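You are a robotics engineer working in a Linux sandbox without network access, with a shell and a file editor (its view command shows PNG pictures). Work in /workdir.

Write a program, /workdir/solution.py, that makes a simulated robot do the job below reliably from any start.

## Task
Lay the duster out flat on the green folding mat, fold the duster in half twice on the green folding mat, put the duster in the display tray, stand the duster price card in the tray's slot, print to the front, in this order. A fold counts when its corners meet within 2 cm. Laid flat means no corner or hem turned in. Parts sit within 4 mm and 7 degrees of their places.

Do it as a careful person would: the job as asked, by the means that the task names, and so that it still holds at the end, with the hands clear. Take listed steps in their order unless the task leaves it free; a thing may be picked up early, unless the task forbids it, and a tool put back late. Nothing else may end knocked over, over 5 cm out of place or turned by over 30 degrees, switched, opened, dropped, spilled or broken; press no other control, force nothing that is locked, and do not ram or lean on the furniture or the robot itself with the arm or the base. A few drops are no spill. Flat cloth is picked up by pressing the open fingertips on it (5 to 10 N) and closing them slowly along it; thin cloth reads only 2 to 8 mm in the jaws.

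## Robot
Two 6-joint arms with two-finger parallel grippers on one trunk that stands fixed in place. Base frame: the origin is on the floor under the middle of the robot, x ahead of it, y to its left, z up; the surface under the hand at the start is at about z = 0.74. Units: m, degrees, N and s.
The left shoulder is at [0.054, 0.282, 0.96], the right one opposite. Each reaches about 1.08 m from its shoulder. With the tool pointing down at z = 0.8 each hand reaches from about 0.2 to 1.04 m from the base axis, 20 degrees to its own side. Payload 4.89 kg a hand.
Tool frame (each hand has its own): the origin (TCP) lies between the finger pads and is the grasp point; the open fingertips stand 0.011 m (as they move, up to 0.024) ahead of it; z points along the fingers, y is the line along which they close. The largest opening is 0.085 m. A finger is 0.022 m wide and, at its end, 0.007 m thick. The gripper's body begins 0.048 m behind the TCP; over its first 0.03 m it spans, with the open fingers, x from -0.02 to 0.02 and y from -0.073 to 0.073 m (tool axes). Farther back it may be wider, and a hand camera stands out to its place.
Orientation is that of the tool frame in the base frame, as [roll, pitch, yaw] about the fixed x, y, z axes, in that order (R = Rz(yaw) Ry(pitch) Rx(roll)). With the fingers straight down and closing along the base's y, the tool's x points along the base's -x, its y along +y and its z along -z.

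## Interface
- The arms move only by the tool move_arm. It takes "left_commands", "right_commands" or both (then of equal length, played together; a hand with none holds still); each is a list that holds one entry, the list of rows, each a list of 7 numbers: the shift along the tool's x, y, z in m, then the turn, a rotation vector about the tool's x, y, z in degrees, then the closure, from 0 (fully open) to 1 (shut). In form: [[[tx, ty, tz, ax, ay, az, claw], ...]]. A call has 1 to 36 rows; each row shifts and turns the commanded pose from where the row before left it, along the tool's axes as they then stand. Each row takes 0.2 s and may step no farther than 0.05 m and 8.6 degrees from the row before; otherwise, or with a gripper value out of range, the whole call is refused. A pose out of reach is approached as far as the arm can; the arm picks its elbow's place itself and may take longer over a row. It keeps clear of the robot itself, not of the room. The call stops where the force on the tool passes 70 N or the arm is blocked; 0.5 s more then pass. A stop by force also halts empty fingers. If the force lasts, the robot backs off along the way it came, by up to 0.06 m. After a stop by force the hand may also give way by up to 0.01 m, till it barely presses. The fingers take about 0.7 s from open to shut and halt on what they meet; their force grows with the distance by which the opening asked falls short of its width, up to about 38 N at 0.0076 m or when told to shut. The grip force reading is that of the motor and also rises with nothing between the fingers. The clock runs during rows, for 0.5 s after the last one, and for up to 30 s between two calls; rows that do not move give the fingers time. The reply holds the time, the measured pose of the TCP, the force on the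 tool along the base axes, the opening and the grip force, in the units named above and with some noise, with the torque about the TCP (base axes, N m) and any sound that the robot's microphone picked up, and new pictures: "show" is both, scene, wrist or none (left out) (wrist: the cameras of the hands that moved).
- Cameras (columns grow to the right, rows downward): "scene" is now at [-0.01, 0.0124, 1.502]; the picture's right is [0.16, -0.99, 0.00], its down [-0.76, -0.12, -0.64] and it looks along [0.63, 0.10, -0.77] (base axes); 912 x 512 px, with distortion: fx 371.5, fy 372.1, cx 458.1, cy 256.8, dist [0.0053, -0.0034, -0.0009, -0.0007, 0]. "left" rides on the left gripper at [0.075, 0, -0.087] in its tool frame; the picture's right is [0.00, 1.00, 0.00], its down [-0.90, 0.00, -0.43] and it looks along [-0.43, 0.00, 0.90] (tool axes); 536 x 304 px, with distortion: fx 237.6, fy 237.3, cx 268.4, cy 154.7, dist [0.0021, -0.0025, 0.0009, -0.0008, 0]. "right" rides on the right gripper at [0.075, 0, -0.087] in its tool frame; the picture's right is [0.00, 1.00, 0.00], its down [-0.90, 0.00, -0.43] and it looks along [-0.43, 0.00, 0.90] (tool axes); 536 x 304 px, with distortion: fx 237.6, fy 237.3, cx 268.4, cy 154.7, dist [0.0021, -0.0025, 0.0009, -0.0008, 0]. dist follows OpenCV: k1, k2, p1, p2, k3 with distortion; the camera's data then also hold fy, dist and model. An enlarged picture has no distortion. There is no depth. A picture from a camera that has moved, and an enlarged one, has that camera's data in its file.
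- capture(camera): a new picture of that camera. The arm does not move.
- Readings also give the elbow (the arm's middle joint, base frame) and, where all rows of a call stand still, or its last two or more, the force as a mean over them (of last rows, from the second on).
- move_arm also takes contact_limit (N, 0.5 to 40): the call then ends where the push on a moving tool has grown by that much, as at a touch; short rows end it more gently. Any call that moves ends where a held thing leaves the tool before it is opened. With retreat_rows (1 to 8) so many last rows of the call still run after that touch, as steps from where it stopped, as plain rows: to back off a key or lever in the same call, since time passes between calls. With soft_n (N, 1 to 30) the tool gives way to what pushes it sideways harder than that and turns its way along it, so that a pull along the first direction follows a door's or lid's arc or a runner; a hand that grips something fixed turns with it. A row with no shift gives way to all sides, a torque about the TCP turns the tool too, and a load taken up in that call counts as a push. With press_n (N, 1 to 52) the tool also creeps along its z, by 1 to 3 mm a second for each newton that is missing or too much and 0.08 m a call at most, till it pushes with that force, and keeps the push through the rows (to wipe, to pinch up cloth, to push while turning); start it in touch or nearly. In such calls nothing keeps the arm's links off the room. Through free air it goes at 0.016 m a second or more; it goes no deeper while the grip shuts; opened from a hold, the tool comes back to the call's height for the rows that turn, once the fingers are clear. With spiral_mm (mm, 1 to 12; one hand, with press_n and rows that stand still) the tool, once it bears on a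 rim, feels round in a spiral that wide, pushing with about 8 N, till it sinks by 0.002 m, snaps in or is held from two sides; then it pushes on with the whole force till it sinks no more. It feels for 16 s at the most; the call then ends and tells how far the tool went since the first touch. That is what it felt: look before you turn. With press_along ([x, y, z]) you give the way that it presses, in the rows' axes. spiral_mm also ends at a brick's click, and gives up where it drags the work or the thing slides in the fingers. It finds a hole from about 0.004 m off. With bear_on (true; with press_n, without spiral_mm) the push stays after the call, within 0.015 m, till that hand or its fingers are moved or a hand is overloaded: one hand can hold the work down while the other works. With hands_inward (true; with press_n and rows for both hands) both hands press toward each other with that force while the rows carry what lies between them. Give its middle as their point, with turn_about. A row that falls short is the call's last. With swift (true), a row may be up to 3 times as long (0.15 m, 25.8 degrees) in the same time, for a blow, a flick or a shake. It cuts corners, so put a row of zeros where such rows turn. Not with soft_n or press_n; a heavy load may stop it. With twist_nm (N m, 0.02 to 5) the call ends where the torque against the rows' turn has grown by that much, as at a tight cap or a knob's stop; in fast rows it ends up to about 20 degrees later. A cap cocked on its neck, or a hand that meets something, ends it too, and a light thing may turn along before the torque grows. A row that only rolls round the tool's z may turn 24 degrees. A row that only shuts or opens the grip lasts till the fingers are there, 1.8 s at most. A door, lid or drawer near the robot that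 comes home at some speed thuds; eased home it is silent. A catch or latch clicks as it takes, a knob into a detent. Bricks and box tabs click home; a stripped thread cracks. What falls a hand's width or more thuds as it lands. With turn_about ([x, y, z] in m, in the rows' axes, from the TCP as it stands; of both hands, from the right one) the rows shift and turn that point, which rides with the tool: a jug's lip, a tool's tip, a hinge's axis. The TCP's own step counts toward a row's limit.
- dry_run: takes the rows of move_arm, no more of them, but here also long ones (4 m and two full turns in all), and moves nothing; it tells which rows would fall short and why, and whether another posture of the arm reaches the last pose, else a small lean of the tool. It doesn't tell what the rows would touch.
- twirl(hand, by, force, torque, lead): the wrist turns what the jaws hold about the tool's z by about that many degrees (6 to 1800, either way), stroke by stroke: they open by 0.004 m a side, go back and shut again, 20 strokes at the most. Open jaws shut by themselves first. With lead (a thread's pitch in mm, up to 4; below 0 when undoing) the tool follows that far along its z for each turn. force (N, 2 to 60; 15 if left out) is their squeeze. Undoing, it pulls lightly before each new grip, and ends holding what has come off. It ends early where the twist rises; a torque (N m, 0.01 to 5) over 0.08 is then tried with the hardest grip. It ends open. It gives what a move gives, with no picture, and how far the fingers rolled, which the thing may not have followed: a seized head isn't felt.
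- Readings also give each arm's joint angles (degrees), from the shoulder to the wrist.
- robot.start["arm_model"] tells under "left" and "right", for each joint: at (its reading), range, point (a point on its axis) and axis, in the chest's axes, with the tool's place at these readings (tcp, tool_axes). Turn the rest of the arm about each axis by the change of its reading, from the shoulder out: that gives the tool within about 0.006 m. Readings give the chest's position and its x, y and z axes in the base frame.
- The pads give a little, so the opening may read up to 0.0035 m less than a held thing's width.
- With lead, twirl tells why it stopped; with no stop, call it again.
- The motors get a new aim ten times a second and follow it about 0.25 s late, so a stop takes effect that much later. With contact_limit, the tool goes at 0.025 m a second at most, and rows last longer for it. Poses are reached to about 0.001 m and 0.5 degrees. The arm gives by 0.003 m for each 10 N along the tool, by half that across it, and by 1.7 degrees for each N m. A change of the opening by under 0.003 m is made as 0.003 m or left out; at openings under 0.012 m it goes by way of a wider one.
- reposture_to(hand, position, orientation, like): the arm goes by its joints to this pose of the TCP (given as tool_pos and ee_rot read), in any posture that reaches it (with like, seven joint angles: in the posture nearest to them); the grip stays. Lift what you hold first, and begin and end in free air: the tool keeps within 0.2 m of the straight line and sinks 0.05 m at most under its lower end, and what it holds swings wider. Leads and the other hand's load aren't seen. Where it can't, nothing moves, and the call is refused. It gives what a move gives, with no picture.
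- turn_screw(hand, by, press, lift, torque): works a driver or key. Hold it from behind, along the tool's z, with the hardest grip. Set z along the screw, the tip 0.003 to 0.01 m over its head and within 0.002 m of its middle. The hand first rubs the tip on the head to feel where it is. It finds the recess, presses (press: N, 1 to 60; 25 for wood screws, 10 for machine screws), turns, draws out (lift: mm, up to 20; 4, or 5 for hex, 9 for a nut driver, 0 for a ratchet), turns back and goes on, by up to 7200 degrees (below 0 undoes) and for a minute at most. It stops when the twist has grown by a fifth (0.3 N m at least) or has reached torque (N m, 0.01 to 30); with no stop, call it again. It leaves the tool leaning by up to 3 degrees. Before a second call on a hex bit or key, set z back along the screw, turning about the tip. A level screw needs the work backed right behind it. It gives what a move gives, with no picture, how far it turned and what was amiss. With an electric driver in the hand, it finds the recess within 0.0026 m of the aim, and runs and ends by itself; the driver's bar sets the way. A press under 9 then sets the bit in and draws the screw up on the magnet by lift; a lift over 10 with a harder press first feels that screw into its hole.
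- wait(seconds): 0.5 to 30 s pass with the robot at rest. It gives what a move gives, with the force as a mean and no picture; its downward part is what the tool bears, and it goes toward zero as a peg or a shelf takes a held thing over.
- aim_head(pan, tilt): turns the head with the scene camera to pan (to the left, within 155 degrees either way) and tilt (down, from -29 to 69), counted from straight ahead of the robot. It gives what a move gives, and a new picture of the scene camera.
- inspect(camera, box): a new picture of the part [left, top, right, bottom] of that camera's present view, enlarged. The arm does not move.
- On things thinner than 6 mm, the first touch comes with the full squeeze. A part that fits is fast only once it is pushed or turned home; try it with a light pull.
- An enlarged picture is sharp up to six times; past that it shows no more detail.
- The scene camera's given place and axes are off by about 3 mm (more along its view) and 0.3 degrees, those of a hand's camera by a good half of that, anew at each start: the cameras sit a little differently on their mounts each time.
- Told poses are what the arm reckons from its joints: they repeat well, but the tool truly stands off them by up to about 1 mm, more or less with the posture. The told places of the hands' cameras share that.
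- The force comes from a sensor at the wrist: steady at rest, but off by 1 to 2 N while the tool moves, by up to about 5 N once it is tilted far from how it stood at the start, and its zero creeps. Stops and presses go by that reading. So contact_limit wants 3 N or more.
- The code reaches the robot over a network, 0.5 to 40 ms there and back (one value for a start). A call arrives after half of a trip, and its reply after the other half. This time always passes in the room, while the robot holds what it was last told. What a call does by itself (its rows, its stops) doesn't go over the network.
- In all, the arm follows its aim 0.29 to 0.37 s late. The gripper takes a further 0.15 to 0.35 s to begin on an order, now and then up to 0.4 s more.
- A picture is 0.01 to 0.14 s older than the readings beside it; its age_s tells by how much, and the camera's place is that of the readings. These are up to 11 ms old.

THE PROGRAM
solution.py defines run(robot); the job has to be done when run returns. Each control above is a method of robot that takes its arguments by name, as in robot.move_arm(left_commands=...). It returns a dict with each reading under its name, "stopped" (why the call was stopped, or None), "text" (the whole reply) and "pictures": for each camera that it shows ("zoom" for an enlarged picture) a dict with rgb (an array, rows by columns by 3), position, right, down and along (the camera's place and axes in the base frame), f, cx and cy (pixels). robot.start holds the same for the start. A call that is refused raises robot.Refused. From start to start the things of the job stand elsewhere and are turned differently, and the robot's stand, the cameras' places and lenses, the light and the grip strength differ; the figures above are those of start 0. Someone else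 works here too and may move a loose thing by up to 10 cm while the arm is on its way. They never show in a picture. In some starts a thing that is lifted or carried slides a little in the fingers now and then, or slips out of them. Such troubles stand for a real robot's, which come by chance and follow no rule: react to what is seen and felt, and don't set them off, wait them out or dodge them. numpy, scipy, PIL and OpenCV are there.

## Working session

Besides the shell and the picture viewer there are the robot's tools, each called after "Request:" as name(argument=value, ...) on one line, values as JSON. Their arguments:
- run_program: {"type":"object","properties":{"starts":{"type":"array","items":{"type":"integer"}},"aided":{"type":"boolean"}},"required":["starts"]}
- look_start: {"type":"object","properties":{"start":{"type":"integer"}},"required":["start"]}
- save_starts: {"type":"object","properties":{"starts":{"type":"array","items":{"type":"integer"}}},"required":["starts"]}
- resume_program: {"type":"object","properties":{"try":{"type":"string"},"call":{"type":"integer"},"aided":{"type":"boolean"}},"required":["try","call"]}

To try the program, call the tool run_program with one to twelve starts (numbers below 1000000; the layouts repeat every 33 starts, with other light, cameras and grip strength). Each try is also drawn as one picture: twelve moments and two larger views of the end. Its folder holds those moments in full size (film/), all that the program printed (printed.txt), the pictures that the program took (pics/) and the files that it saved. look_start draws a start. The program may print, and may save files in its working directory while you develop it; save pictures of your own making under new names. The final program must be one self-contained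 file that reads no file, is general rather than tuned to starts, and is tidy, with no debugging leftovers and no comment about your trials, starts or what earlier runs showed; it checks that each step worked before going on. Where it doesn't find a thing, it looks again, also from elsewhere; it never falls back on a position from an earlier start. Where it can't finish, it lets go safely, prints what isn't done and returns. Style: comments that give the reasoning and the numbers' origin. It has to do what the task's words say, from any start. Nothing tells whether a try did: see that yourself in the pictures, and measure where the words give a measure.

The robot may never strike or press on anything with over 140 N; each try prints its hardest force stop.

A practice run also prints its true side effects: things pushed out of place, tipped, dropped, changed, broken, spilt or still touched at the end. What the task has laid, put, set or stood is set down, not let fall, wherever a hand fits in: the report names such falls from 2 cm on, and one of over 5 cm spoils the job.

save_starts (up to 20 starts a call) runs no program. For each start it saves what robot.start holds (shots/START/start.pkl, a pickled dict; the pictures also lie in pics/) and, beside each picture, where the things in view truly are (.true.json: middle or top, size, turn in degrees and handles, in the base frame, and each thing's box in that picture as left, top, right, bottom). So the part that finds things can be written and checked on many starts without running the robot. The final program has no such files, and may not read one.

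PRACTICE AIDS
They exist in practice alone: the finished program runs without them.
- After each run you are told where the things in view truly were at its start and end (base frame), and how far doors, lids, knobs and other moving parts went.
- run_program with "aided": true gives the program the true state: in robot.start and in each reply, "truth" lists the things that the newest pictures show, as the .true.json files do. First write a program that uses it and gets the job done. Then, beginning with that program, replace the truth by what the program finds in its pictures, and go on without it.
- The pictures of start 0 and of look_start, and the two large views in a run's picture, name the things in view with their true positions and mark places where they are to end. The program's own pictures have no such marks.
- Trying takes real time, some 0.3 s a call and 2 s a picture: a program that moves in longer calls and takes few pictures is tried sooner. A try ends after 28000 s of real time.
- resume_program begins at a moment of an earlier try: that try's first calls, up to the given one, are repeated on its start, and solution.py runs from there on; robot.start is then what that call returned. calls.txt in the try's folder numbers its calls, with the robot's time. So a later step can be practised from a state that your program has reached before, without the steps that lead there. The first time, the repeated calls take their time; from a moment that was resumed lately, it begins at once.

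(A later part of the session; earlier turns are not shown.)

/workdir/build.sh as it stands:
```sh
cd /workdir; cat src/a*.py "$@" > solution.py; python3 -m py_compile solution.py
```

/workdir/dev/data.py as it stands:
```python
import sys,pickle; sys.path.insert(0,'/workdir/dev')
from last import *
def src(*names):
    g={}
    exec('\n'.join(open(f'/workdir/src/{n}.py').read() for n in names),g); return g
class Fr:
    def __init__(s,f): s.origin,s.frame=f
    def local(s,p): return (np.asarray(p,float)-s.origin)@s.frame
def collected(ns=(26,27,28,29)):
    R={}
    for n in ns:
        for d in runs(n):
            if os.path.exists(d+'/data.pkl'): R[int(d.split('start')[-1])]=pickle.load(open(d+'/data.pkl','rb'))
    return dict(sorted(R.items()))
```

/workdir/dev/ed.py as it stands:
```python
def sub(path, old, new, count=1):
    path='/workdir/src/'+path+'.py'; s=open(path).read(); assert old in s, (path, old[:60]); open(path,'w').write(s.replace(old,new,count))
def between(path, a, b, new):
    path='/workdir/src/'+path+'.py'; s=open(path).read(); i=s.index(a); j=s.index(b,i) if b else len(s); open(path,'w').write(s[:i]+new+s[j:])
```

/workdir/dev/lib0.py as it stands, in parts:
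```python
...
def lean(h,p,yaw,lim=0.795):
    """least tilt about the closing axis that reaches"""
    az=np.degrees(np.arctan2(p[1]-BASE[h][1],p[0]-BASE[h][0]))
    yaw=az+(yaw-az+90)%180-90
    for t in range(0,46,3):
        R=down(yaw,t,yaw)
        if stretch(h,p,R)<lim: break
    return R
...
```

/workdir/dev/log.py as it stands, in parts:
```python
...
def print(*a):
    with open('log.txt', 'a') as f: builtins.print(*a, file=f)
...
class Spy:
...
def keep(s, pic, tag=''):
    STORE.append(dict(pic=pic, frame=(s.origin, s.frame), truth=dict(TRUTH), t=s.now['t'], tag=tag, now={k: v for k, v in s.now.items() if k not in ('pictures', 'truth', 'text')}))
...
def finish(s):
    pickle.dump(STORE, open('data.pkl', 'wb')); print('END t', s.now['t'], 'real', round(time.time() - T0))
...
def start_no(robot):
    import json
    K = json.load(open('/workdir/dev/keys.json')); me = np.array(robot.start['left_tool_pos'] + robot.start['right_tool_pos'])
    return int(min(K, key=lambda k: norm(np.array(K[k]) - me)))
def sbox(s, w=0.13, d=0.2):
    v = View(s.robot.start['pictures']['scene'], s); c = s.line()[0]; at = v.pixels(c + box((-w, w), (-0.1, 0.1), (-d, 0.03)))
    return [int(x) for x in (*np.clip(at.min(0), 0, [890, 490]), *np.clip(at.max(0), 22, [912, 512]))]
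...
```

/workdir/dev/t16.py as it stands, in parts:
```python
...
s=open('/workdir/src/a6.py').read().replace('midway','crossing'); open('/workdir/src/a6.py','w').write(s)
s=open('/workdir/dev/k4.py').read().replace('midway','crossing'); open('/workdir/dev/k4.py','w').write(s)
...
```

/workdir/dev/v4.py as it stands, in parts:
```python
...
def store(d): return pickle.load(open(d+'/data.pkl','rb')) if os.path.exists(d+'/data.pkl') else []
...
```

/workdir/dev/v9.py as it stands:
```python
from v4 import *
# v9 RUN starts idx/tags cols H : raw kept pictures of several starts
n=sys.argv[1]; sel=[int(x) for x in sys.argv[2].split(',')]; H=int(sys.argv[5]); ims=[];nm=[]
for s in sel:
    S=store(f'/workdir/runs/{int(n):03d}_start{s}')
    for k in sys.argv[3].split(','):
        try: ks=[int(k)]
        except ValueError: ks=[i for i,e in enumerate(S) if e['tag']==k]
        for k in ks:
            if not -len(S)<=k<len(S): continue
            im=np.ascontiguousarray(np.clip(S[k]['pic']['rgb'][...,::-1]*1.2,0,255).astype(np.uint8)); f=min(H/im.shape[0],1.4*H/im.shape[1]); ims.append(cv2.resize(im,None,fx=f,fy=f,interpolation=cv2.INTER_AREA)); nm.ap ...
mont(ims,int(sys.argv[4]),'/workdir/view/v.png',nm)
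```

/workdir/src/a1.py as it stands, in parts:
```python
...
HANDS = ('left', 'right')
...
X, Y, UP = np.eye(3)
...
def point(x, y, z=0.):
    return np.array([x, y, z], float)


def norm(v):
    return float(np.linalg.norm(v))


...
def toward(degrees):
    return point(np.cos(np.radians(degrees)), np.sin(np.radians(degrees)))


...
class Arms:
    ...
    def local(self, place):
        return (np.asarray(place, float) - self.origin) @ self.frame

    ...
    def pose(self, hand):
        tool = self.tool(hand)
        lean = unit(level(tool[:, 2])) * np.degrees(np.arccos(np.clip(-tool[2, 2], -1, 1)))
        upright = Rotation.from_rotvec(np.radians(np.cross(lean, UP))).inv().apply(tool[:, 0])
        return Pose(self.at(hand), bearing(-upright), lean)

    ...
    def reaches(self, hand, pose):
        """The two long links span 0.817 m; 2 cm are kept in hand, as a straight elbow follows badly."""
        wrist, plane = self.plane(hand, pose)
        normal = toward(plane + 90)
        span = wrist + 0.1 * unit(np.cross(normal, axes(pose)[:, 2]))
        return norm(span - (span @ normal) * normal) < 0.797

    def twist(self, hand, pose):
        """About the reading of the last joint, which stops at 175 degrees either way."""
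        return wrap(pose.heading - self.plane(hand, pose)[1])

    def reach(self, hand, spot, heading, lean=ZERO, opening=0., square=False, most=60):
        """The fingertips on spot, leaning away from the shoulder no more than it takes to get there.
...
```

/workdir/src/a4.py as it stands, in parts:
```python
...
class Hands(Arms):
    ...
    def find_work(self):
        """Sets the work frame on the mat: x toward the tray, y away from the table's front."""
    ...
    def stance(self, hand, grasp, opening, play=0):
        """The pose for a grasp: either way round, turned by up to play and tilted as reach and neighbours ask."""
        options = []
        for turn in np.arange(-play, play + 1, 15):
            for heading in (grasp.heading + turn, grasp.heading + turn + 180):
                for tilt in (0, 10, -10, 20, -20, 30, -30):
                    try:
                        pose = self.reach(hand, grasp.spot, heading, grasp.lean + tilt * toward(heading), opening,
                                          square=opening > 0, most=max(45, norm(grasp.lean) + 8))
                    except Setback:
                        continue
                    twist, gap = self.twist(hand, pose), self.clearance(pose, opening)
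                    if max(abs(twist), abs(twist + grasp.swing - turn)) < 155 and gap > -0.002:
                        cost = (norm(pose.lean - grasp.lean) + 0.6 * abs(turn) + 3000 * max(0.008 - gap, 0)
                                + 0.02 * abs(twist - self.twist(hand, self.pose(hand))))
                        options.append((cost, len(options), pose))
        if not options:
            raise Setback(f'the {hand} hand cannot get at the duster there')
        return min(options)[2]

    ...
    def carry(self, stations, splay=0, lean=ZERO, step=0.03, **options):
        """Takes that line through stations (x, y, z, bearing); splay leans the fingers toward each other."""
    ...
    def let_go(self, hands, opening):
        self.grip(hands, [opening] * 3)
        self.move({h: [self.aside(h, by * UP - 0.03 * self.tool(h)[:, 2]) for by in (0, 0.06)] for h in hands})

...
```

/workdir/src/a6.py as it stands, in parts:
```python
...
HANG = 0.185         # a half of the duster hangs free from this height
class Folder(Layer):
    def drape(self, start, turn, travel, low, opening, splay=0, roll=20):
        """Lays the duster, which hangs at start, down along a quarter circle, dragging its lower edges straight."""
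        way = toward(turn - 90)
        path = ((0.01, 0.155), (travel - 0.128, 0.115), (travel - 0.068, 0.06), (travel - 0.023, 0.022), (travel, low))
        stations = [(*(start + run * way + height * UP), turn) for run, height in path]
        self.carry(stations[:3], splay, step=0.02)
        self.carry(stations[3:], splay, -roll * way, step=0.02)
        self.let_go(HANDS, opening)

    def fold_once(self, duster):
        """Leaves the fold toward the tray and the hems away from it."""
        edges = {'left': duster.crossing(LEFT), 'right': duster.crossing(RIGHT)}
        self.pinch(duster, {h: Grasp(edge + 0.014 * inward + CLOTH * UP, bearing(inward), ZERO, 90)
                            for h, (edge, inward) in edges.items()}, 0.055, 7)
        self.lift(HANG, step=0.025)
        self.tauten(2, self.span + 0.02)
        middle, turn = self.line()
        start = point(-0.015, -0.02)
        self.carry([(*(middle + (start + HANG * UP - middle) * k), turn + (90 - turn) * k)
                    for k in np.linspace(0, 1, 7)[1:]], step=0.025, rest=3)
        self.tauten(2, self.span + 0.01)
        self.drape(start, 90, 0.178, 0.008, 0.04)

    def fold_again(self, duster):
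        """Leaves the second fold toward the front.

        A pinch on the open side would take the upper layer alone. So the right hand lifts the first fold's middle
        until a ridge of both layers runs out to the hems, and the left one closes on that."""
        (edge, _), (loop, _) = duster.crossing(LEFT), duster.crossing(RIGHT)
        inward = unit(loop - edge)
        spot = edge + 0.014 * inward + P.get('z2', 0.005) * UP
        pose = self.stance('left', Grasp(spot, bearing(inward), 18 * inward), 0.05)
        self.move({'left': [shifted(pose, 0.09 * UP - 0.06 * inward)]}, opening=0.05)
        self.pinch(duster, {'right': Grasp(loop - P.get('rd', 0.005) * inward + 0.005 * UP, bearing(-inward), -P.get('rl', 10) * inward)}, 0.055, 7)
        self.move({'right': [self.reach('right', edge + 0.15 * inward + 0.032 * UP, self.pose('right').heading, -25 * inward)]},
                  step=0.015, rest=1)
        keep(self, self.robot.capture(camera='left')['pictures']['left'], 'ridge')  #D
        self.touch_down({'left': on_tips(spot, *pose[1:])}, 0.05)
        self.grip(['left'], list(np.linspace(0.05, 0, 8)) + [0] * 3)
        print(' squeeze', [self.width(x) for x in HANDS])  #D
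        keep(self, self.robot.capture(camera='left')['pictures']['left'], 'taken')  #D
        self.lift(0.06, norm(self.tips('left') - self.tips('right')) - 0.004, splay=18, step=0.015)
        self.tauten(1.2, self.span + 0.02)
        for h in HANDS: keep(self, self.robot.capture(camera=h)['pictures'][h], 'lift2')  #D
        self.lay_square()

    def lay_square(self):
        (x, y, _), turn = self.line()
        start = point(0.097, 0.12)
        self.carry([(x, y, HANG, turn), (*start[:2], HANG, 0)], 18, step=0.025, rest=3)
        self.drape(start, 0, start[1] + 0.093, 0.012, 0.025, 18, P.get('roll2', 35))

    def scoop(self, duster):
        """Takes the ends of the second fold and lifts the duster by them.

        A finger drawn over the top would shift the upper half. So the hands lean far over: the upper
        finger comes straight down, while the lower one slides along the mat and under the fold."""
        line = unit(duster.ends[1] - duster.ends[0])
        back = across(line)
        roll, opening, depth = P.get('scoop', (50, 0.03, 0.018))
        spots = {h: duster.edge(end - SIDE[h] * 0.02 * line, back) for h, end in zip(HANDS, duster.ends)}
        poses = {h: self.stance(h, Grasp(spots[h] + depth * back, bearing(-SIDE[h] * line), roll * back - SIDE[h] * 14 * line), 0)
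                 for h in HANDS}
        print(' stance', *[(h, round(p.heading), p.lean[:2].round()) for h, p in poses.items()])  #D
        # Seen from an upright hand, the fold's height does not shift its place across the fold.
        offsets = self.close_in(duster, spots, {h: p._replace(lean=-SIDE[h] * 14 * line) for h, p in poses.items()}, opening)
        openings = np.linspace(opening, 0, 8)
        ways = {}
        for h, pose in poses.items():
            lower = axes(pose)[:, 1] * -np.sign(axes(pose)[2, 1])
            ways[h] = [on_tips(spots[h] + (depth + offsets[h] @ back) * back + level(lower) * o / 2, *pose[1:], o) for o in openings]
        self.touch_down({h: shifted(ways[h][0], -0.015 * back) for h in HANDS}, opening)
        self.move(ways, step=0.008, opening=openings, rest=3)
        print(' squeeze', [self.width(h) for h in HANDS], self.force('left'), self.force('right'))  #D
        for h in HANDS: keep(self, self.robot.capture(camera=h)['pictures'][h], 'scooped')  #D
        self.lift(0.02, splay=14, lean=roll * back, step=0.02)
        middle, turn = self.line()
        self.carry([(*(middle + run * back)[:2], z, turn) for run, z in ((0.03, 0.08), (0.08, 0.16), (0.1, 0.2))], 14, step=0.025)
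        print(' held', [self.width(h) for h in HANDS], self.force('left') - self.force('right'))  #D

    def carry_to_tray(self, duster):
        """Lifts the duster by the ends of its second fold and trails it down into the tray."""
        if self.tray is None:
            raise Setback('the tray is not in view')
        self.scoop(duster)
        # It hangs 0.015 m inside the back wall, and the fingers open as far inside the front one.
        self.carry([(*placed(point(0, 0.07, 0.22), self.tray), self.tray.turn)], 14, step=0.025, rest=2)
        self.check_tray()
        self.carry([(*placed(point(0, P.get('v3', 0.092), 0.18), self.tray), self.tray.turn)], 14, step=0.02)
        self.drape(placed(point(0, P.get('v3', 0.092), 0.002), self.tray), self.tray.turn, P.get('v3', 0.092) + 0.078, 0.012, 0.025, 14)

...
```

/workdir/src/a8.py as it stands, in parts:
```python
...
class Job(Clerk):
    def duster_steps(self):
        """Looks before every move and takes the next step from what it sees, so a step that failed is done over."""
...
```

View /workdir/view/v.png

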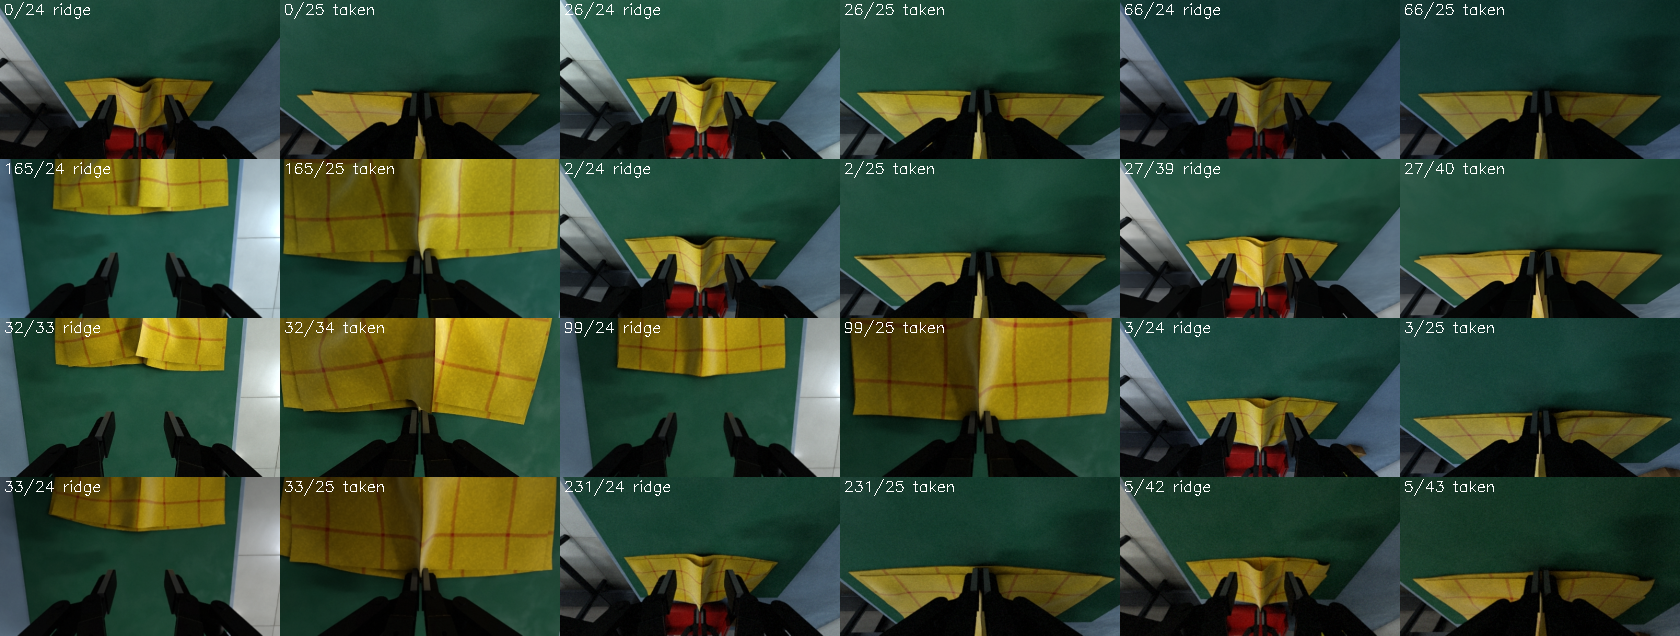

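```bash
cd /workdir; sed -n '/STEP 2/,$p' runs/049_start26/log.txt | head -24 | cut -c1-220; echo; sed -n '/OFF 1/,/Setback/p' runs/049_start27/log.txt | head -12| cut -c1-220; grep -h 'folds 1' runs/049_start*/log.txt | cut -c1-200; grep -h -B1 -A1 "held" runs/049_start2/log.txt | cut -c1-200; cat dev/k3.py
```

```text
STEP 2
variant (50, 0.03, 0.011)
 stance ('left', 180, array([14., 50.])) ('right', 180, array([-14.,  50.]))
  offset [3 1] 0.002
  offset [-3  2] 0.012
 squeeze [0.0035, 0.0035] [-0.636 -2.051  3.7  ] [-0.919  0.071  4.5  ]
 held [0.0024, 0.0033] [-0.849 -0.99   0.1  ]
SURVEY 38 call 105 t 228.6 folds 2 area 0.26 at [104 -21] 0.0 sides [153 157 152 166] bows [3 3 2 7] | open 0.28 top 19 true [ 7 15 12 22] GAP 26 [1 8 1] [ -4 -14   2] [-2 -4  6] [ 5 10  7]
variant (50, 0.03, 0.018)
 stance ('left', 181, array([13., 50.])) ('right', -179, array([-5., 50.]))
  offset [2 1] 0.002
  offset [-2  1] 0.009
  REACH right row 7 (row 7: the arm would meet the other arm; short by 0.009 m and 6.0 degrees)
  MISS 0.038 ['left', 'right']
Setback: a hand did not get down to the duster
SURVEY 43 call 113 t 241.7 folds 2 area 0.26 at [104 -21] 0.0 sides [152 157 152 166] bows [3 3 2 7] | open 0.28 top 19 true [ 7 15 12 22] GAP 26 [1 8 1] [ -4 -14   2] [-2 -4  6] [ 5 10  7]
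STEP 2
variant (50, 0.03, 0.011)
 stance ('left', 181, array([13., 50.])) ('right', -179, array([-5., 50.]))
  offset [2 1] 0.002
  offset [-1  1] 0.008
  REACH right row 7 (row 7: the arm would meet the other arm; short by 0.01 m and 6.0 degrees)
  MISS 0.039 ['left', 'right']
Setback: a hand did not get down to the duster

OFF 1
 stance ('left', 92, array([0., 0.])) ('right', 92, array([0., 0.]))
  offset [0 0] 0.001
  offset [ 2 -2] 0.001
 squeeze [0.0024, 0.0024]
 taut -0.3 0.295:4.3 0.294:2.4
  REACH right row 16 (row 16: joint 6 at its end (1 is at the shoulder); short by 0.025 m and 1.0 degrees)
  MISS 0.118 ['left', 'right']
Setback: the hands could not follow their way
OFF 1
 stance ('left', 86, array([0., 0.])) ('right', -94, array([0., 0.]))
  offset [0 0] 0.002
SURVEY 23 call 71 t 133.5 folds 1 area 0.5 at [104 -18] 0.0 sides [155 317 155 315] bows [1 1 1 2] | open 0.52 top 6 true [315   2 315   3]
SURVEY 23 call 70 t 139.7 folds 1 area 0.5 at [102 -25] -1.0 sides [156 315 155 317] bows [2 1 3 2] | open 0.51 top 7 true [315   5 316   4]
SURVEY 23 call 67 t 140.8 folds 1 area 0.5 at [106 -18] 0.0 sides [156 317 155 317] bows [2 1 2 2] | open 0.53 top 10 true [313   5 315   2]
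SURVEY 23 call 65 t 140.4 folds 1 area 0.5 at [103 -24] 0.0 sides [155 315 156 317] bows [2 1 3 3] | open 0.53 top 7 true [314   1 317   5]
SURVEY 23 call 66 t 133.2 folds 1 area 0.5 at [ 99 -24] 0.0 sides [155 322 136 319] bows [ 1 15  5  3] | open 0.51 top 23 true [318   6 317   5]
SURVEY 38 call 111 t 234.2 folds 1 area 0.5 at [106 -20] 0.0 sides [154 319 158 317] bows [2 2 1 4] | open 0.53 top 11 true [315  10 305  13]
SURVEY 23 call 73 t 146.2 folds 1 area 0.5 at [106 -19] 0.0 sides [155 316 153 318] bows [2 2 2 4] | open 0.53 top 9 true [315   5 319   3]
SURVEY 32 call 87 t 192.7 folds 1 area 0.52 at [107 -20] 0.0 sides [156 325 161 313] bows [3 1 6 2] | open 0.52 top 18 true [  2 317  10 314]
SURVEY 23 call 65 t 137.4 folds 1 area 0.5 at [103 -23] 0.0 sides [156 315 154 319] bows [3 1 3 3] | open 0.53 top 15 true [313   9 315   4]
SURVEY 41 call 118 t 250.2 folds 1 area 0.5 at [103 -20] 0.0 sides [157 313 154 306] bows [3 3 7 5] | open 0.52 top 14 true [308   6 299  23]
SURVEY 23 call 66 t 139.6 folds 1 area 0.49 at [103 -19] 0.0 sides [155 313 155 313] bows [3 1 2 3] | open 0.53 top 5 true [314   2 317   3]
SURVEY 23 call 71 t 149.2 folds 1 area 0.5 at [103 -21] 0.0 sides [158 315 155 315] bows [2 1 2 2] | open 0.53 top 8 true [315   7 315   4]
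 squeeze [0.0068, 0.0053] [ 0.141 -4.525  8.3  ] [-2.404 -2.404  4.5  ]
 held [0.0035, 0.0048] [ 3.536  1.414 -0.4  ]
SURVEY 38 call 106 t 241.7 folds 2 area 0.25 at [ 96 -22] -1.0 sides [159 153 156 153] bows [5 1 3 3] | open 0.27 top 17 true [ 2  5 13  9] GAP 13 [-1 -7  1] [-1  2  3] [-1  3  5] [ 2  2 10]
--
 squeeze [0.0048, 0.004] [-0.424 -4.243  7.1  ] [-1.626 -3.465  4.3  ]
 held [0.004, 0.004] [ 2.97  0.99 -0.4 ]
SURVEY 45 call 122 t 269.1 folds 2 area 0.26 at [100 -26] -2.0 sides [158 155 156 154] bows [4 2 2 4] | open 0.27 top 14 true [ 5  5 10  5] GAP 10 [ 0 -4  1] [-2  0  3] [1 3 5] [ 1  1 10]
--
 squeeze [0.0044, 0.0035] [-1.414 -2.546  7.2  ] [-1.202 -2.475  5.4  ]
 held [0.004, 0.0033] [4.738 0.778 0.1  ]
SURVEY 52 call 138 t 297.8 folds 2 area 0.26 at [ 99 -23] -1.0 sides [158 156 157 155] bows [4 2 2 3] | open 0.27 top 14 true [5 5 9 4] GAP 9 [ 0 -3  1] [-2 -1  3] [2 3 5] [0 1 9]
--
 squeeze [0.0048, 0.0044] [-0.354 -3.889  7.   ] [-2.404 -1.838  3.6  ]
 held [0.0044, 0.004] [7.071 0.707 0.   ]
TRAY 59 call 156 t 329.9 folds 2 area 0.25 at [341 -64] 0.0 sides [155 155 157 155] bows [3 4 4 3] | open 0.27 top 21 true [ 5  3 10  4] GAP 10 [ 1 -3  3] [-1  0  5] [1 2 9] [-1  2 11]
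STARTS = [0, 2, 3, 26, 32, 33, 66, 99, 132, 165, 198, 231]
def run(robot):
    s = Job(Spy(robot)); k = STARTS.index(start_no(robot)); P['stop'] = 1; P['moves'] = 9
    P['rd'] = (0.003, 0.007, 0.011, 0.014)[k % 4]; P['rl'] = (10, 0, 25)[k // 4]; print('variant', P['rd'], P['rl'])
    try:
        s.find_work(); s.duster_steps()
    except Exception as e:
        print('FAIL', traceback.format_exc()[-500:])
    finish(s)
```

```bash
cd /workdir; python3 dev/v4.py 049 1,2,3,4,5,6,7,8 8 5,27,32 0.002
```

```text
(no output)
```

View /workdir/view/v.png

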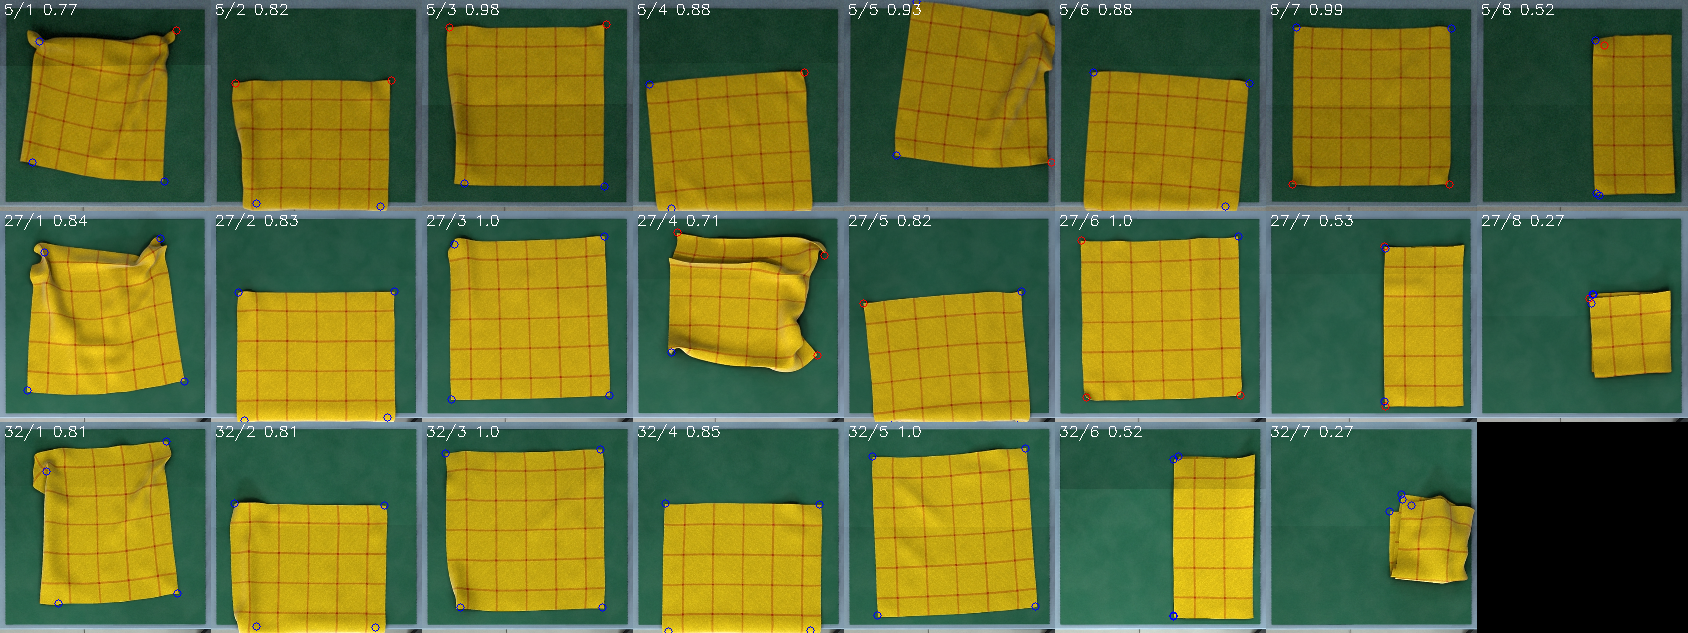

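```bash
cd /workdir; for r in 044 045 046; do echo "#### $r"; python3 dev/sm.py $r | grep -v '^$' | sed -E 's/ 0:N.*STEP0//' | cut -c1-150; done; grep -h -A0 'GAP' runs/046_start*/log.txt | grep SURVEY | sed -E 's/.*GAP/GAP/'; grep -h GAP runs/049_start{0,26,27,32}/log.txt | sed -E 's/.*GAP/GAP/'
```

```text
#### 044
0: 4:1/0.5[4,5] STEP1 5:1/0.5[3,10] 6:1/0.5[5,11] 7:2/0.25[4,2,13,8] STEP2 TRAY:2/0.26[5,6,9,7] !card stand or tray is not where it was se! END t 289.
2: 4:1/0.5[4,5] STEP1 5:1/0.5[6,9] 6:1/0.5[7,10] 7:1/0.5[6,10] 8:1/0.5[6,10] !the upper layer would not slide back! 9:1/0.5[6,10] STEP1 10:1/0.5[6,10]
3: 4:1/0.5[2,2] STEP1 5:1/0.5[7,8] 6:1/0.5[8,9] 7:1/0.5[9,9] 8:1/0.5[10,10] !the upper layer would not slide back! 9:1/0.5[10,10] STEP1 10:1/0.5[10,10
5: 8:1/0.5[3,4] STEP1 9:1/0.5[2,5] 10:1/0.5[4,6] 11:N/0.25[8,24,10,17] tap [ 0.084 -0.079 0.4 ] spiral [ 4.671 -1.176 -17.4 ] END t 393.9 real 1326
7: 6:1/0.49[12,49] STEP1 7:1/0.47[15,44] 8:1/0.47[21,39] 9:2/0.24[32,17,23,49] STEP2 TRAY:N/0.23[49,6,29,68] !the card stand is not in view! END t 326
10: 7:1/0.5[5,10] STEP1 8:1/0.5[4,12] !only the upper layer was caught! 9:N/0.44[17,21] !card stand or tray is not where it was se! END t 318.8 real 1
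11: 6:1/0.5[4,6] STEP1 7:1/0.5[3,10] 8:1/0.5[3,10] !only the upper layer was caught! 9:N/0.43[7,11] !card stand or tray is not where it was se! END t 
17: 0:N/0.39 UP 1:N/0.9 OFF0 !the duster slipped from the fingers! 2:N/0.28[195,52,100,177] UP 3:N/0.57 UP !the duster no longer lies where it was se!
26: 4:1/0.5[4,7] STEP1 5:1/0.5[5,13] 6:2/0.25[11,7,11,10] STEP2 TRAY:2/0.25[9,4,13,8] tap [ 0.027 -0.554 -20.85 ] END t 245.2 real 855
27: 6:1/0.51[4,4] STEP1 7:1/0.5[2,7] 8:1/0.5[3,9] 9:2/0.25[13,9,10,11] STEP2 TRAY:2/0.26[11,5,21,14] tap [-0.279 -0.273 0.5 ] spiral [ 4.247 -3.809 -1
30: 4:N/0.49[16,16] UP 5:N/0.49[17,288] UP !a hand did not get down to the duster! 6:N/0.49[17,288] UP !a hand did not get down to the duster! 7:N/0.4
32: 4:1/0.51[8,12] STEP1 5:1/0.51[15,16] 6:2/0.26[23,23,10,41] STEP2 TRAY:2/0.24[9,8,19,23] !card stand or tray is not where it was se! END t 255.4 re
#### 045
0: variant0.00310 4:1/0.5[3,8] STEP1 5:1/0.5[5,13] 6:2/0.25<16> STEP2 TRAY:2/0.25<17> END t 247.9 real 950
2: variant0.00710 0:N/0.37 UP 1:N/0.85 OFF0 2:N/0.78 PULL 3:N/0.97 OFF1 4:N/0.79 PULL 5:N/0.99 OFF1 6:N/0.65 PULL 7:N/0.83 OFF1 8:N/0.6 PULL END t 248
3: variant0.01110 6:1/0.51[2,9] STEP1 7:1/0.5[3,12] 8:2/0.25<25> STEP2 TRAY:N/0.23<22> END t 337.9 real 1290
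26: variant0.01410 4:1/0.5[6,6] STEP1 5:1/0.49[3,13] 6:2/0.25<16> STEP2 TRAY:2/0.26<28> END t 217.8 real 828
32: variant0.0030 6:N/0.51[4,9] UP 7:N/0.41[5,27] UP 8:N/0.39[24,54] UP !the duster is not folded in the tray! END t 305.7 real 1113
33: variant0.0070 4:1/0.51[3,6] STEP1 5:1/0.5[5,11] 6:N/0.25<26> END t 213.3 real 790
66: variant0.0110 4:1/0.5[6,10] STEP1 5:1/0.5[6,12] 6:2/0.25<27> STEP2 TRAY:2/0.25<49> END t 257.0 real 973
99: variant0.0140 6:1/0.5[2,9] STEP1 7:1/0.5[5,10] 8:2/0.25<35> STEP2 TRAY:2/0.25<22> END t 290.8 real 1088
132: variant0.00325 4:1/0.5[5,10] STEP1 5:1/0.5[3,12] 6:N/0.24<23> END t 201.3 real 765
165: variant0.00725 4:1/0.5[2,6] STEP1 5:1/0.5[7,12] 6:2/0.25<10> STEP2 TRAY:2/0.25<12> END t 246.2 real 971
198: variant0.01125 4:N/0.5[2,11] UP 5:N/0.52[23,279] UP 6:N/0.54[40,245] UP 7:N/0.37 UP 8:N/0.39 UP !the duster is not folded in the tray! END t 370.
231: variant0.01425 6:1/0.51[4,6] STEP1 7:1/0.5[4,5] 8:1/0.5[4,8] 9:2/0.25<13> STEP2 TRAY:2/0.26<19> END t 297.9 real 1082
#### 046
0: variant0.040.0250 4:1/0.5[3,5] STEP1 5:2/0.25<28> STEP2 TRAY:2/0.26<19> END t 260.8 real 997
26: variant0.040.0450 4:1/0.5[4,5] STEP1 5:N/0.27<27> END t 195.1 real 744
33: variant0.10.0450 0:N/0.39 UP 1:N/0.92 OFF0 2:N/0.82 PULL 3:N/0.99 OFF1 !the duster slipped from the fingers! 4:N/0.31 UP 5:N/0.53 UP 6:N/0.37 UP 7
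66: variant0.040.0251 !the duster is not folded in the tray! END t 255.0 real 931
99: variant0.070.0251 0:N/0.38 UP 1:N/0.87 OFF0 2:N/0.79 PULL 3:N/0.99 OFF1 4:N/0.83 PULL 5:N/0.99 OFF1 6:N/0.76 PULL 7:N/0.96 OFF1 !the duster is not
132: variant0.10.0251 !the duster is not folded in the tray! END t 250.5 real 830
165: variant0.040.0451 0:N/0.38 UP 1:N/0.9 OFF0 2:N/0.78 PULL 3:N/0.99 OFF1 4:N/0.72 PULL 5:N/0.9 OFF1 6:N/0.75 PULL 7:N/0.92 OFF1 !the duster is not 
198: variant0.070.0451 0:N/0.38 UP 1:N/0.91 OFF0 2:N/0.81 PULL 3:N/0.98 OFF1 4:N/0.79 PULL 5:N/0.98 OFF1 !the duster slipped from the fingers! 6:N/0.4
231: variant0.10.0451 4:1/0.5[2,10] STEP1 5:N/0.22[50,23,89,73] END t 189.4 real 762
264: variant0.070.0250 0:N/0.39 UP 1:N/0.89 OFF0 2:N/0.76 PULL 3:N/0.92 OFF1 4:N/0.74 PULL 5:N/0.93 OFF1 !the duster slipped from the fingers! 6:N/0.4
297: variant0.10.0250 4:1/0.5[4,7] STEP1 5:N/0.26[45,45,130,118] END t 206.6 real 750
330: variant0.070.0450 !the duster is not folded in the tray! END t 290.7 real 973
GAP 28 [  4 -18   1] [-1  4  5] [-1  9  7] [-3  5 10]
GAP 27 [  7 -11   1] [-11 -11   1] [3 9 2] [ 1 13  4]
GAP 51 [ 3 14  1] [  1 -36   1] [-1 14  2] [-4  8  3]
GAP 25 [-5 -9  1] [10  8  3] [-9 -7  5] [4 8 8]
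GAP 27 [2 9 1] [ -4 -16   1] [ 1 10  5] [ 1 -2  6]
GAP 26 [1 8 1] [ -4 -14   2] [-2 -4  6] [ 5 10  7]
GAP 26 [1 8 1] [ -4 -14   2] [-2 -4  6] [ 5 10  7]
GAP 26 [1 8 1] [ -4 -14   2] [-2 -4  6] [ 5 10  7]
GAP 26 [1 8 1] [ -4 -14   2] [-2 -4  6] [ 5 10  7]
GAP 20 [ -1 -10   1] [3 7 1] [2 7 2] [-4 -5 15]
GAP 26 [-5 -9  1] [ 6 11  1] [4 6 2] [-5 -8 13]
GAP 44 [21 -6  1] [-23 -17   1] [ 0 17  1] [2 5 3]
```

```bash
cd /workdir; cat dev/t11.py | head -20; python3 dev/t11.py 048; python3 dev/v9.py 048 33,231,26,0,2,3,66,99 hang2 4 400
```

```text
from v4 import *
import sys
np.set_printoptions(linewidth=200)
for d in runs(sys.argv[1]):
    S=store(d)
    for k,e in enumerate(S):
        if e['tag']=='hang2':
            F=Fr(e['frame']); o=F.local(e['truth']['duster']['own_corners'])
            L,R=(F.local(e['now'][h+'_tool_pos']) for h in HANDS)
            nx=[x for x in S[k:] if x['tag']=='survey1']
            m=(L+R)/2
            print(d.split('start')[-1],'span',round(norm(R-L),3),'hang',*((o-m)*1000).round().astype(int), '| laid', *(((F.local(nx[0]['truth']['duster']['own_corners'])-m*[1,0,0])*1000).round().astype(int) if nx else []))
0 span 0.159 hang [ -78  -11 -162] [ -78   15 -163] [ -82   19 -156] [ -78  -16 -154] | laid [-77  43   3] [-79  48   4] [-81  43   7] [-81  31   1]
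2 span 0.159 hang [ -72  -15 -166] [ -73   -5 -163] [ -74   11 -159] [ -76  -15 -152] | laid [-75  47   1] [-78  45   1] [-83  38   8] [-79  35   1]
3 span 0.16 hang [ -74   -5 -167] [ -71   19 -163] [ -64   24 -153] [ -73  -16 -153] | laid [-72  47   1] [-75  48   6] [-72  43  14] [-74  33   1]
5 span 0.167 hang [  -5   -4 -181] [  34   -6 -210] [  45  -12 -210] [ -55    9 -147] | laid [-18  64   1] [ 61 101   3] [64 99  1] [-57  35   9]
26 span 0.146 hang [ -87   -1 -161] [ -80   13 -161] [ -92   11 -146] [ -83   -4 -152] | laid [-87  43   3] [-84  45   8] [-95  28   4] [-86  34   1]
27 span 0.155 hang [ -75   -3 -173] [ -70   10 -171] [ -66    9 -166] [ -74   -7 -163] | laid [-78  50   3] [-76  50   7] [-78  48   8] [-78  37   1]
32 span 0.148 hang [ -76  -18 -154] [ -76  -16 -167] [ -73    5 -167] [ -77    1 -146] | laid [-84  32   1] [-85  46   2] [-82  45   4] [-88  30   6]
33 span 0.147 hang [ -76   -3 -165] [ -76   29 -161] [ -69   27 -158] [ -67  -11 -157] | laid [-74  48   1] [-76  52   3] [-77  43   4] [-73   9   1]
66 span 0.159 hang [ -68   14 -162] [ -70   26 -155] [ -68   27 -152] [ -77  -19 -148] | laid [-77  40   3] [-75  46   6] [-75  44   8] [-73  30   1]
99 span 0.159 hang [ -78   -2 -163] [ -75   22 -154] [ -65   29 -154] [ -76  -17 -152] | laid [-78  48   2] [-77  46   6] [-76  42  13] [-75  36   1]
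231 span 0.151 hang [ -76  -18 -166] [ -80    9 -162] [ -69   13 -161] [ -61  -34 -155] | laid [-76  47  10] [-77  49  13] [-75  46  14] [-59  36   1]
```

View /workdir/view/v.png

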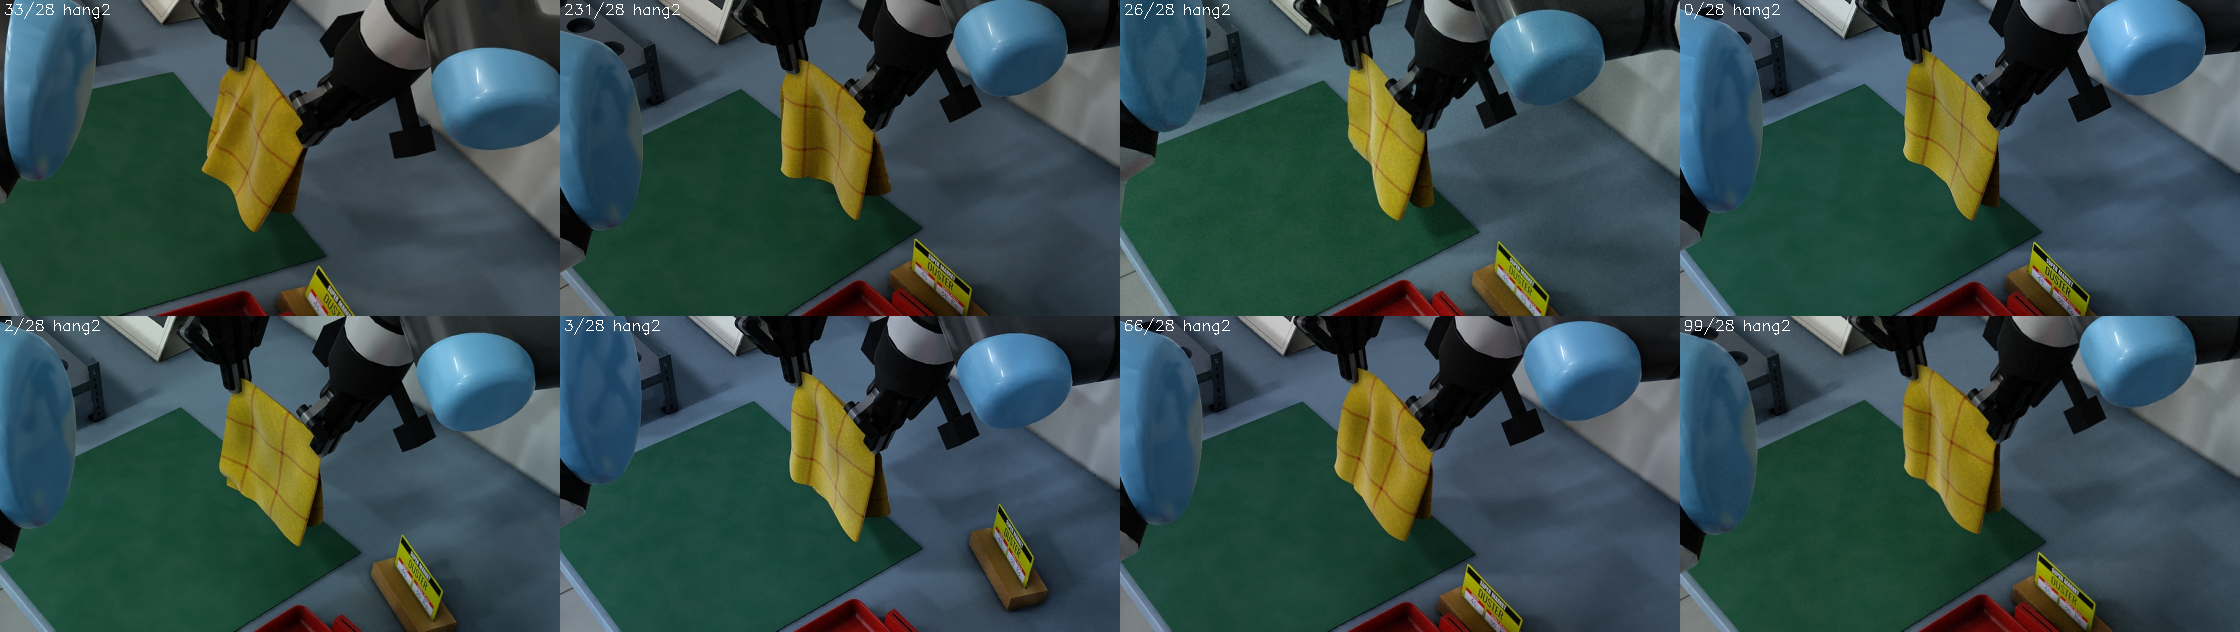

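```bash
cd /workdir/dev; head -12 v2.py; cat > t18.py <<'EOF'
from v4 import *
class A(Arms):
    def __init__(s,b): s.b=b
    def base(s,h): return s.b[h]
for L,R in (((0.405,-0.707),(1.0,-0.114)),((0.405,-0.557),(1.0,0.036)),((0.305,-0.557),(0.9,0.036))):
    a=A({'left':point(*L,0.218),'right':point(*R,0.218)})
    for u in (-0.015,-0.04,-0.06,-0.08):
        out=[]
        for roll in (0,30,45):
            try: p=a.reach('right',point(u,0.127,0.15),270,-roll*X,most=75); out.append(p.lean[:2].round())
            except Setback: out.append(None)
        print(R,u,*out)
    for v in (0.12,0.16,0.19):
        print(' left fold2',v,a.reach('left',point(0.02,v,0.15),180,18*X+30*Y,most=75).lean[:2].round(), a.reach('left',point(0.02,v,0.15),180,18*X,most=75).lean[:2].round())
EOF
python3 t18.py; cd ..; for s in 5 26 0 2 3 27; do python3 - <<EOF
import sys; sys.path.insert(0,'/workdir/dev')
import os; os.chdir('/workdir/dev')
from v4 import *
S=store('/workdir/runs/049_start$s'); F=Fr(S[-1]['frame']); print($s,F.local([0.054,0.282,0.96]).round(3),F.local([0.054,-0.282,0.96]).round(3))
EOF
done; sed -n '/SURVEY 14/,/SURVEY 26/p' runs/049_start5/log.txt | cut -c1-200
```

```text
from data import *
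globals().update(src('a1','a2','a2b','a3'))
def draw(d,v,t=None,F=None,half=(0.165,0.13),c=None,pitch=0.001):
    c=d.middle if c is None else c
    P=Patch(v,point(c[0],c[1],0.002),half,pitch,X,-Y); im=np.ascontiguousarray(np.clip(P.rgb[...,::-1]*1.3,0,255).astype(np.uint8))
    px=lambda q:tuple(int(round(x)) for x in (q-P.corner)@np.linalg.pinv(P.steps))
    for q in d.rim[::2]: cv2.circle(im,px(q),0,(255,255,255),1)
    for k in d.corners(): cv2.putText(im,'%d'%(k.merit*100),px(k.at),0,0.4,(255,255,255),1); cv2.circle(im,px(k.at),2,(255,255,0),-1)
    a,b=d.handles(); cv2.line(im,px(a.at),px(b.at),(255,0,255),1)
    if t:
        for k,p in enumerate(F.local(t['own_corners'])): cv2.circle(im,px(v[0].moved(p,0.002*UP,UP)),5,(255,0,0) if p[2]<0.006 else (0,0,255),1)
    return im
(1.0, -0.114) -0.015 [-36.   9.] [-39.   2.] [-45.   0.]
(1.0, -0.114) -0.04 [-45.  10.] [-48.   4.] [-48.   1.]
(1.0, -0.114) -0.06 [-59.  13.] [-59.   7.] [-61.   4.]
(1.0, -0.114) -0.08 None None None
 left fold2 0.12 [18. 30.] [12. 14.]
 left fold2 0.16 [18. 30.] [ 9. 21.]
 left fold2 0.19 [17. 31.] [ 7. 26.]
(1.0, 0.036) -0.015 [-31.   3.] [-31.   0.] [-45.   0.]
(1.0, 0.036) -0.04 [-37.   3.] [-39.   1.] [-45.   0.]
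(1.0, 0.036) -0.06 [-45.   4.] [-45.   1.] [-45.   0.]
(1.0, 0.036) -0.08 [-57.   5.] [-57.   2.] [-57.   1.]
 left fold2 0.12 [18. 30.] [18.  0.]
 left fold2 0.16 [18. 30.] [18.  0.]
 left fold2 0.19 [18. 30.] [17.  1.]
(0.9, 0.036) -0.015 [-7.  1.] [-30.   0.] [-45.   0.]
(0.9, 0.036) -0.04 [-13.   1.] [-30.   0.] [-45.   0.]
(0.9, 0.036) -0.06 [-18.   2.] [-30.   0.] [-45.   0.]
(0.9, 0.036) -0.08 [-22.   2.] [-30.   0.] [-45.   0.]
 left fold2 0.12 [18. 30.] [18.  0.]
 left fold2 0.16 [18. 30.] [18.  0.]
 left fold2 0.19 [18. 30.] [18.  0.]
5 [ 0.507 -0.468  0.218] [ 0.909 -0.072  0.218]
26 [ 0.507 -0.462  0.218] [ 0.905 -0.063  0.218]
0 [ 0.457 -0.565  0.218] [ 0.856 -0.167  0.218]
2 [ 0.406 -0.564  0.218] [ 0.805 -0.165  0.218]
3 [ 0.456 -0.513  0.218] [ 0.854 -0.114  0.218]
27 [ 0.407 -0.563  0.218] [ 0.806 -0.164  0.218]
```

```bash
cd /workdir; grep -n -A8 'OFF 1' runs/049_start5/log.txt | head -14 | cut -c1-220; cd dev; cat > e.py <<'EOF'
from ed import *
between('a6', "    def drape(self", "    def fold_once(self", '''    def drape(self, start, turn, travel, low, opening, splay=0, rolls=(30, 35)):
        """Trails the duster down from above start; rolls are how far the fingers lean back at first and at last.

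        Its hems touch from a height of 0.15 to 0.12 m. That stretch is as shallow as the way allows, or they
        would turn under; the rest is a quarter circle that keeps the lower half dragging."""
        way = toward(turn - 90)
        path = ((0, 0.152), (travel - 0.115, 0.115), (travel - 0.07, 0.083), (travel - 0.035, 0.045),
                (travel - 0.01, 0.02), (travel, low))
        stations = [(*(start + run * way + height * UP), turn) for run, height in path]
        self.carry(stations[:3], splay, -rolls[0] * way, step=0.02)
        self.carry(stations[3:], splay, -rolls[1] * way, step=0.02)
        self.let_go(HANDS, opening)

''')
sub('a6', '''        self.drape(start, 90, 0.178, 0.008, 0.04)
''', '''        # The way down begins as far off as the right hand reaches.
        first = max(self.base('right')[0] - 1.045, -0.075)
        self.drape(point(first, start[1]), 90, 0.165 - first, 0.008, 0.04, rolls=(P.get('roll1', 35), 30))
''')
sub('a6', "start = point(0.097, 0.12)", "start = point(0.09, 0.15)")
sub('a6', "self.drape(start, 0, start[1] + 0.093, 0.012, 0.025, 18, P.get('roll2', 35))", "self.drape(start, 0, 0.275, 0.012, 0.025, 18, (P.get('roll2', 30), 35))")
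sub('a6', "P.get('scoop', (50, 0.03, 0.018))", "P.get('scoop', (38, 0.03, 0.016))")
sub('a6', "0.012, 0.025, 14)", "0.012, 0.025, 14, (0, 20))")
sub('a6', "        self.carry([(x, y, HANG, turn), (*start[:2], HANG, 0)], 18, step=0.025, rest=3)\n", "        self.carry([(x, y, HANG, turn), (*start[:2], HANG, 0)], 18, step=0.025, rest=3)\n        keep(self, self.robot.inspect(camera='scene', box=self.sbox())['pictures']['zoom'], 'hang2')  #D\n")
sub('a6', "self.pose('right').heading, -25 * inward)", "self.pose('right').heading, -(15 + P.get('rl', 10)) * inward)")
sub('a4', '''                    if max(abs(twist), abs(twist + grasp.swing - turn)) < 155 and gap > -0.002:
                        cost = (norm(pose.lean - grasp.lean) + 0.6 * abs(turn) + 3000 * max(0.008 - gap, 0)
                                + 0.02 * abs(twist - self.twist(hand, self.pose(hand))))''', '''                    wound = max(abs(twist), abs(twist + grasp.swing - turn))
                    if wound < 155 and gap > -0.002:
                        cost = (norm(pose.lean - grasp.lean) + 0.6 * abs(turn) + 3000 * max(0.008 - gap, 0)
                                + 0.3 * max(wound - 115, 0) + 0.02 * abs(twist - self.twist(hand, self.pose(hand))))''')
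EOF
python3 e.py; cat > k6.py <<'EOF'
STARTS = [0, 2, 3, 26, 32, 33, 66, 99, 5, 165, 27, 231]
def run(robot):
    s = Job(Spy(robot)); k = P['k'] = STARTS.index(start_no(robot)); P['stop'] = 1; P['moves'] = 10
    P['rl'], P['rd'] = ((28, 0.008), (28, 0.013), (28, 0.018), (40, 0.013))[k % 4]; P['roll2'] = P['roll1'] = (30, 10, 40)[k // 4]; print('variant', P['rl'], P['rd'], P['roll2'])
    try:
        s.find_work(); s.duster_steps()
    except Exception as e:
        print('FAIL', traceback.format_exc()[-500:])
    finish(s)
EOF
cd ..; sh build.sh dev/log.py dev/k6.py
```

```text
20:OFF 1
21- stance ('left', 90, array([0., 0.])) ('right', -90, array([0., 0.]))
22-  offset [1 0] 0.001
23-  offset [4 1] 0.013
24- squeeze [0.0032, 0.002]
25- taut 0.2 0.300:2.9
26-SURVEY 24 call 66 t 141.7 folds None area 0.85 at [-19 -82] 4.0 sides [295 291 310 253] bows [13 13  5  5] miss [60 30  6  4] | open 0.88 top 11 true [263 298 299 309]
27-PULL
28-SURVEY 27 call 74 t 158.2 folds None area 0.91 at [60 37] -7.0 sides [306 273 291 308] bows [16 21 21  7] miss [ 8 28 26  8] | open 0.93 top 34 true [313 305 275 294]
29:OFF 1
30- stance ('left', 83, array([0., 0.])) ('right', -97, array([0., 0.]))
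31-  offset [1 1] 0.005
32-  offset [  4 -11] 0.058
33- squeeze [0.0016, 0.002]
```

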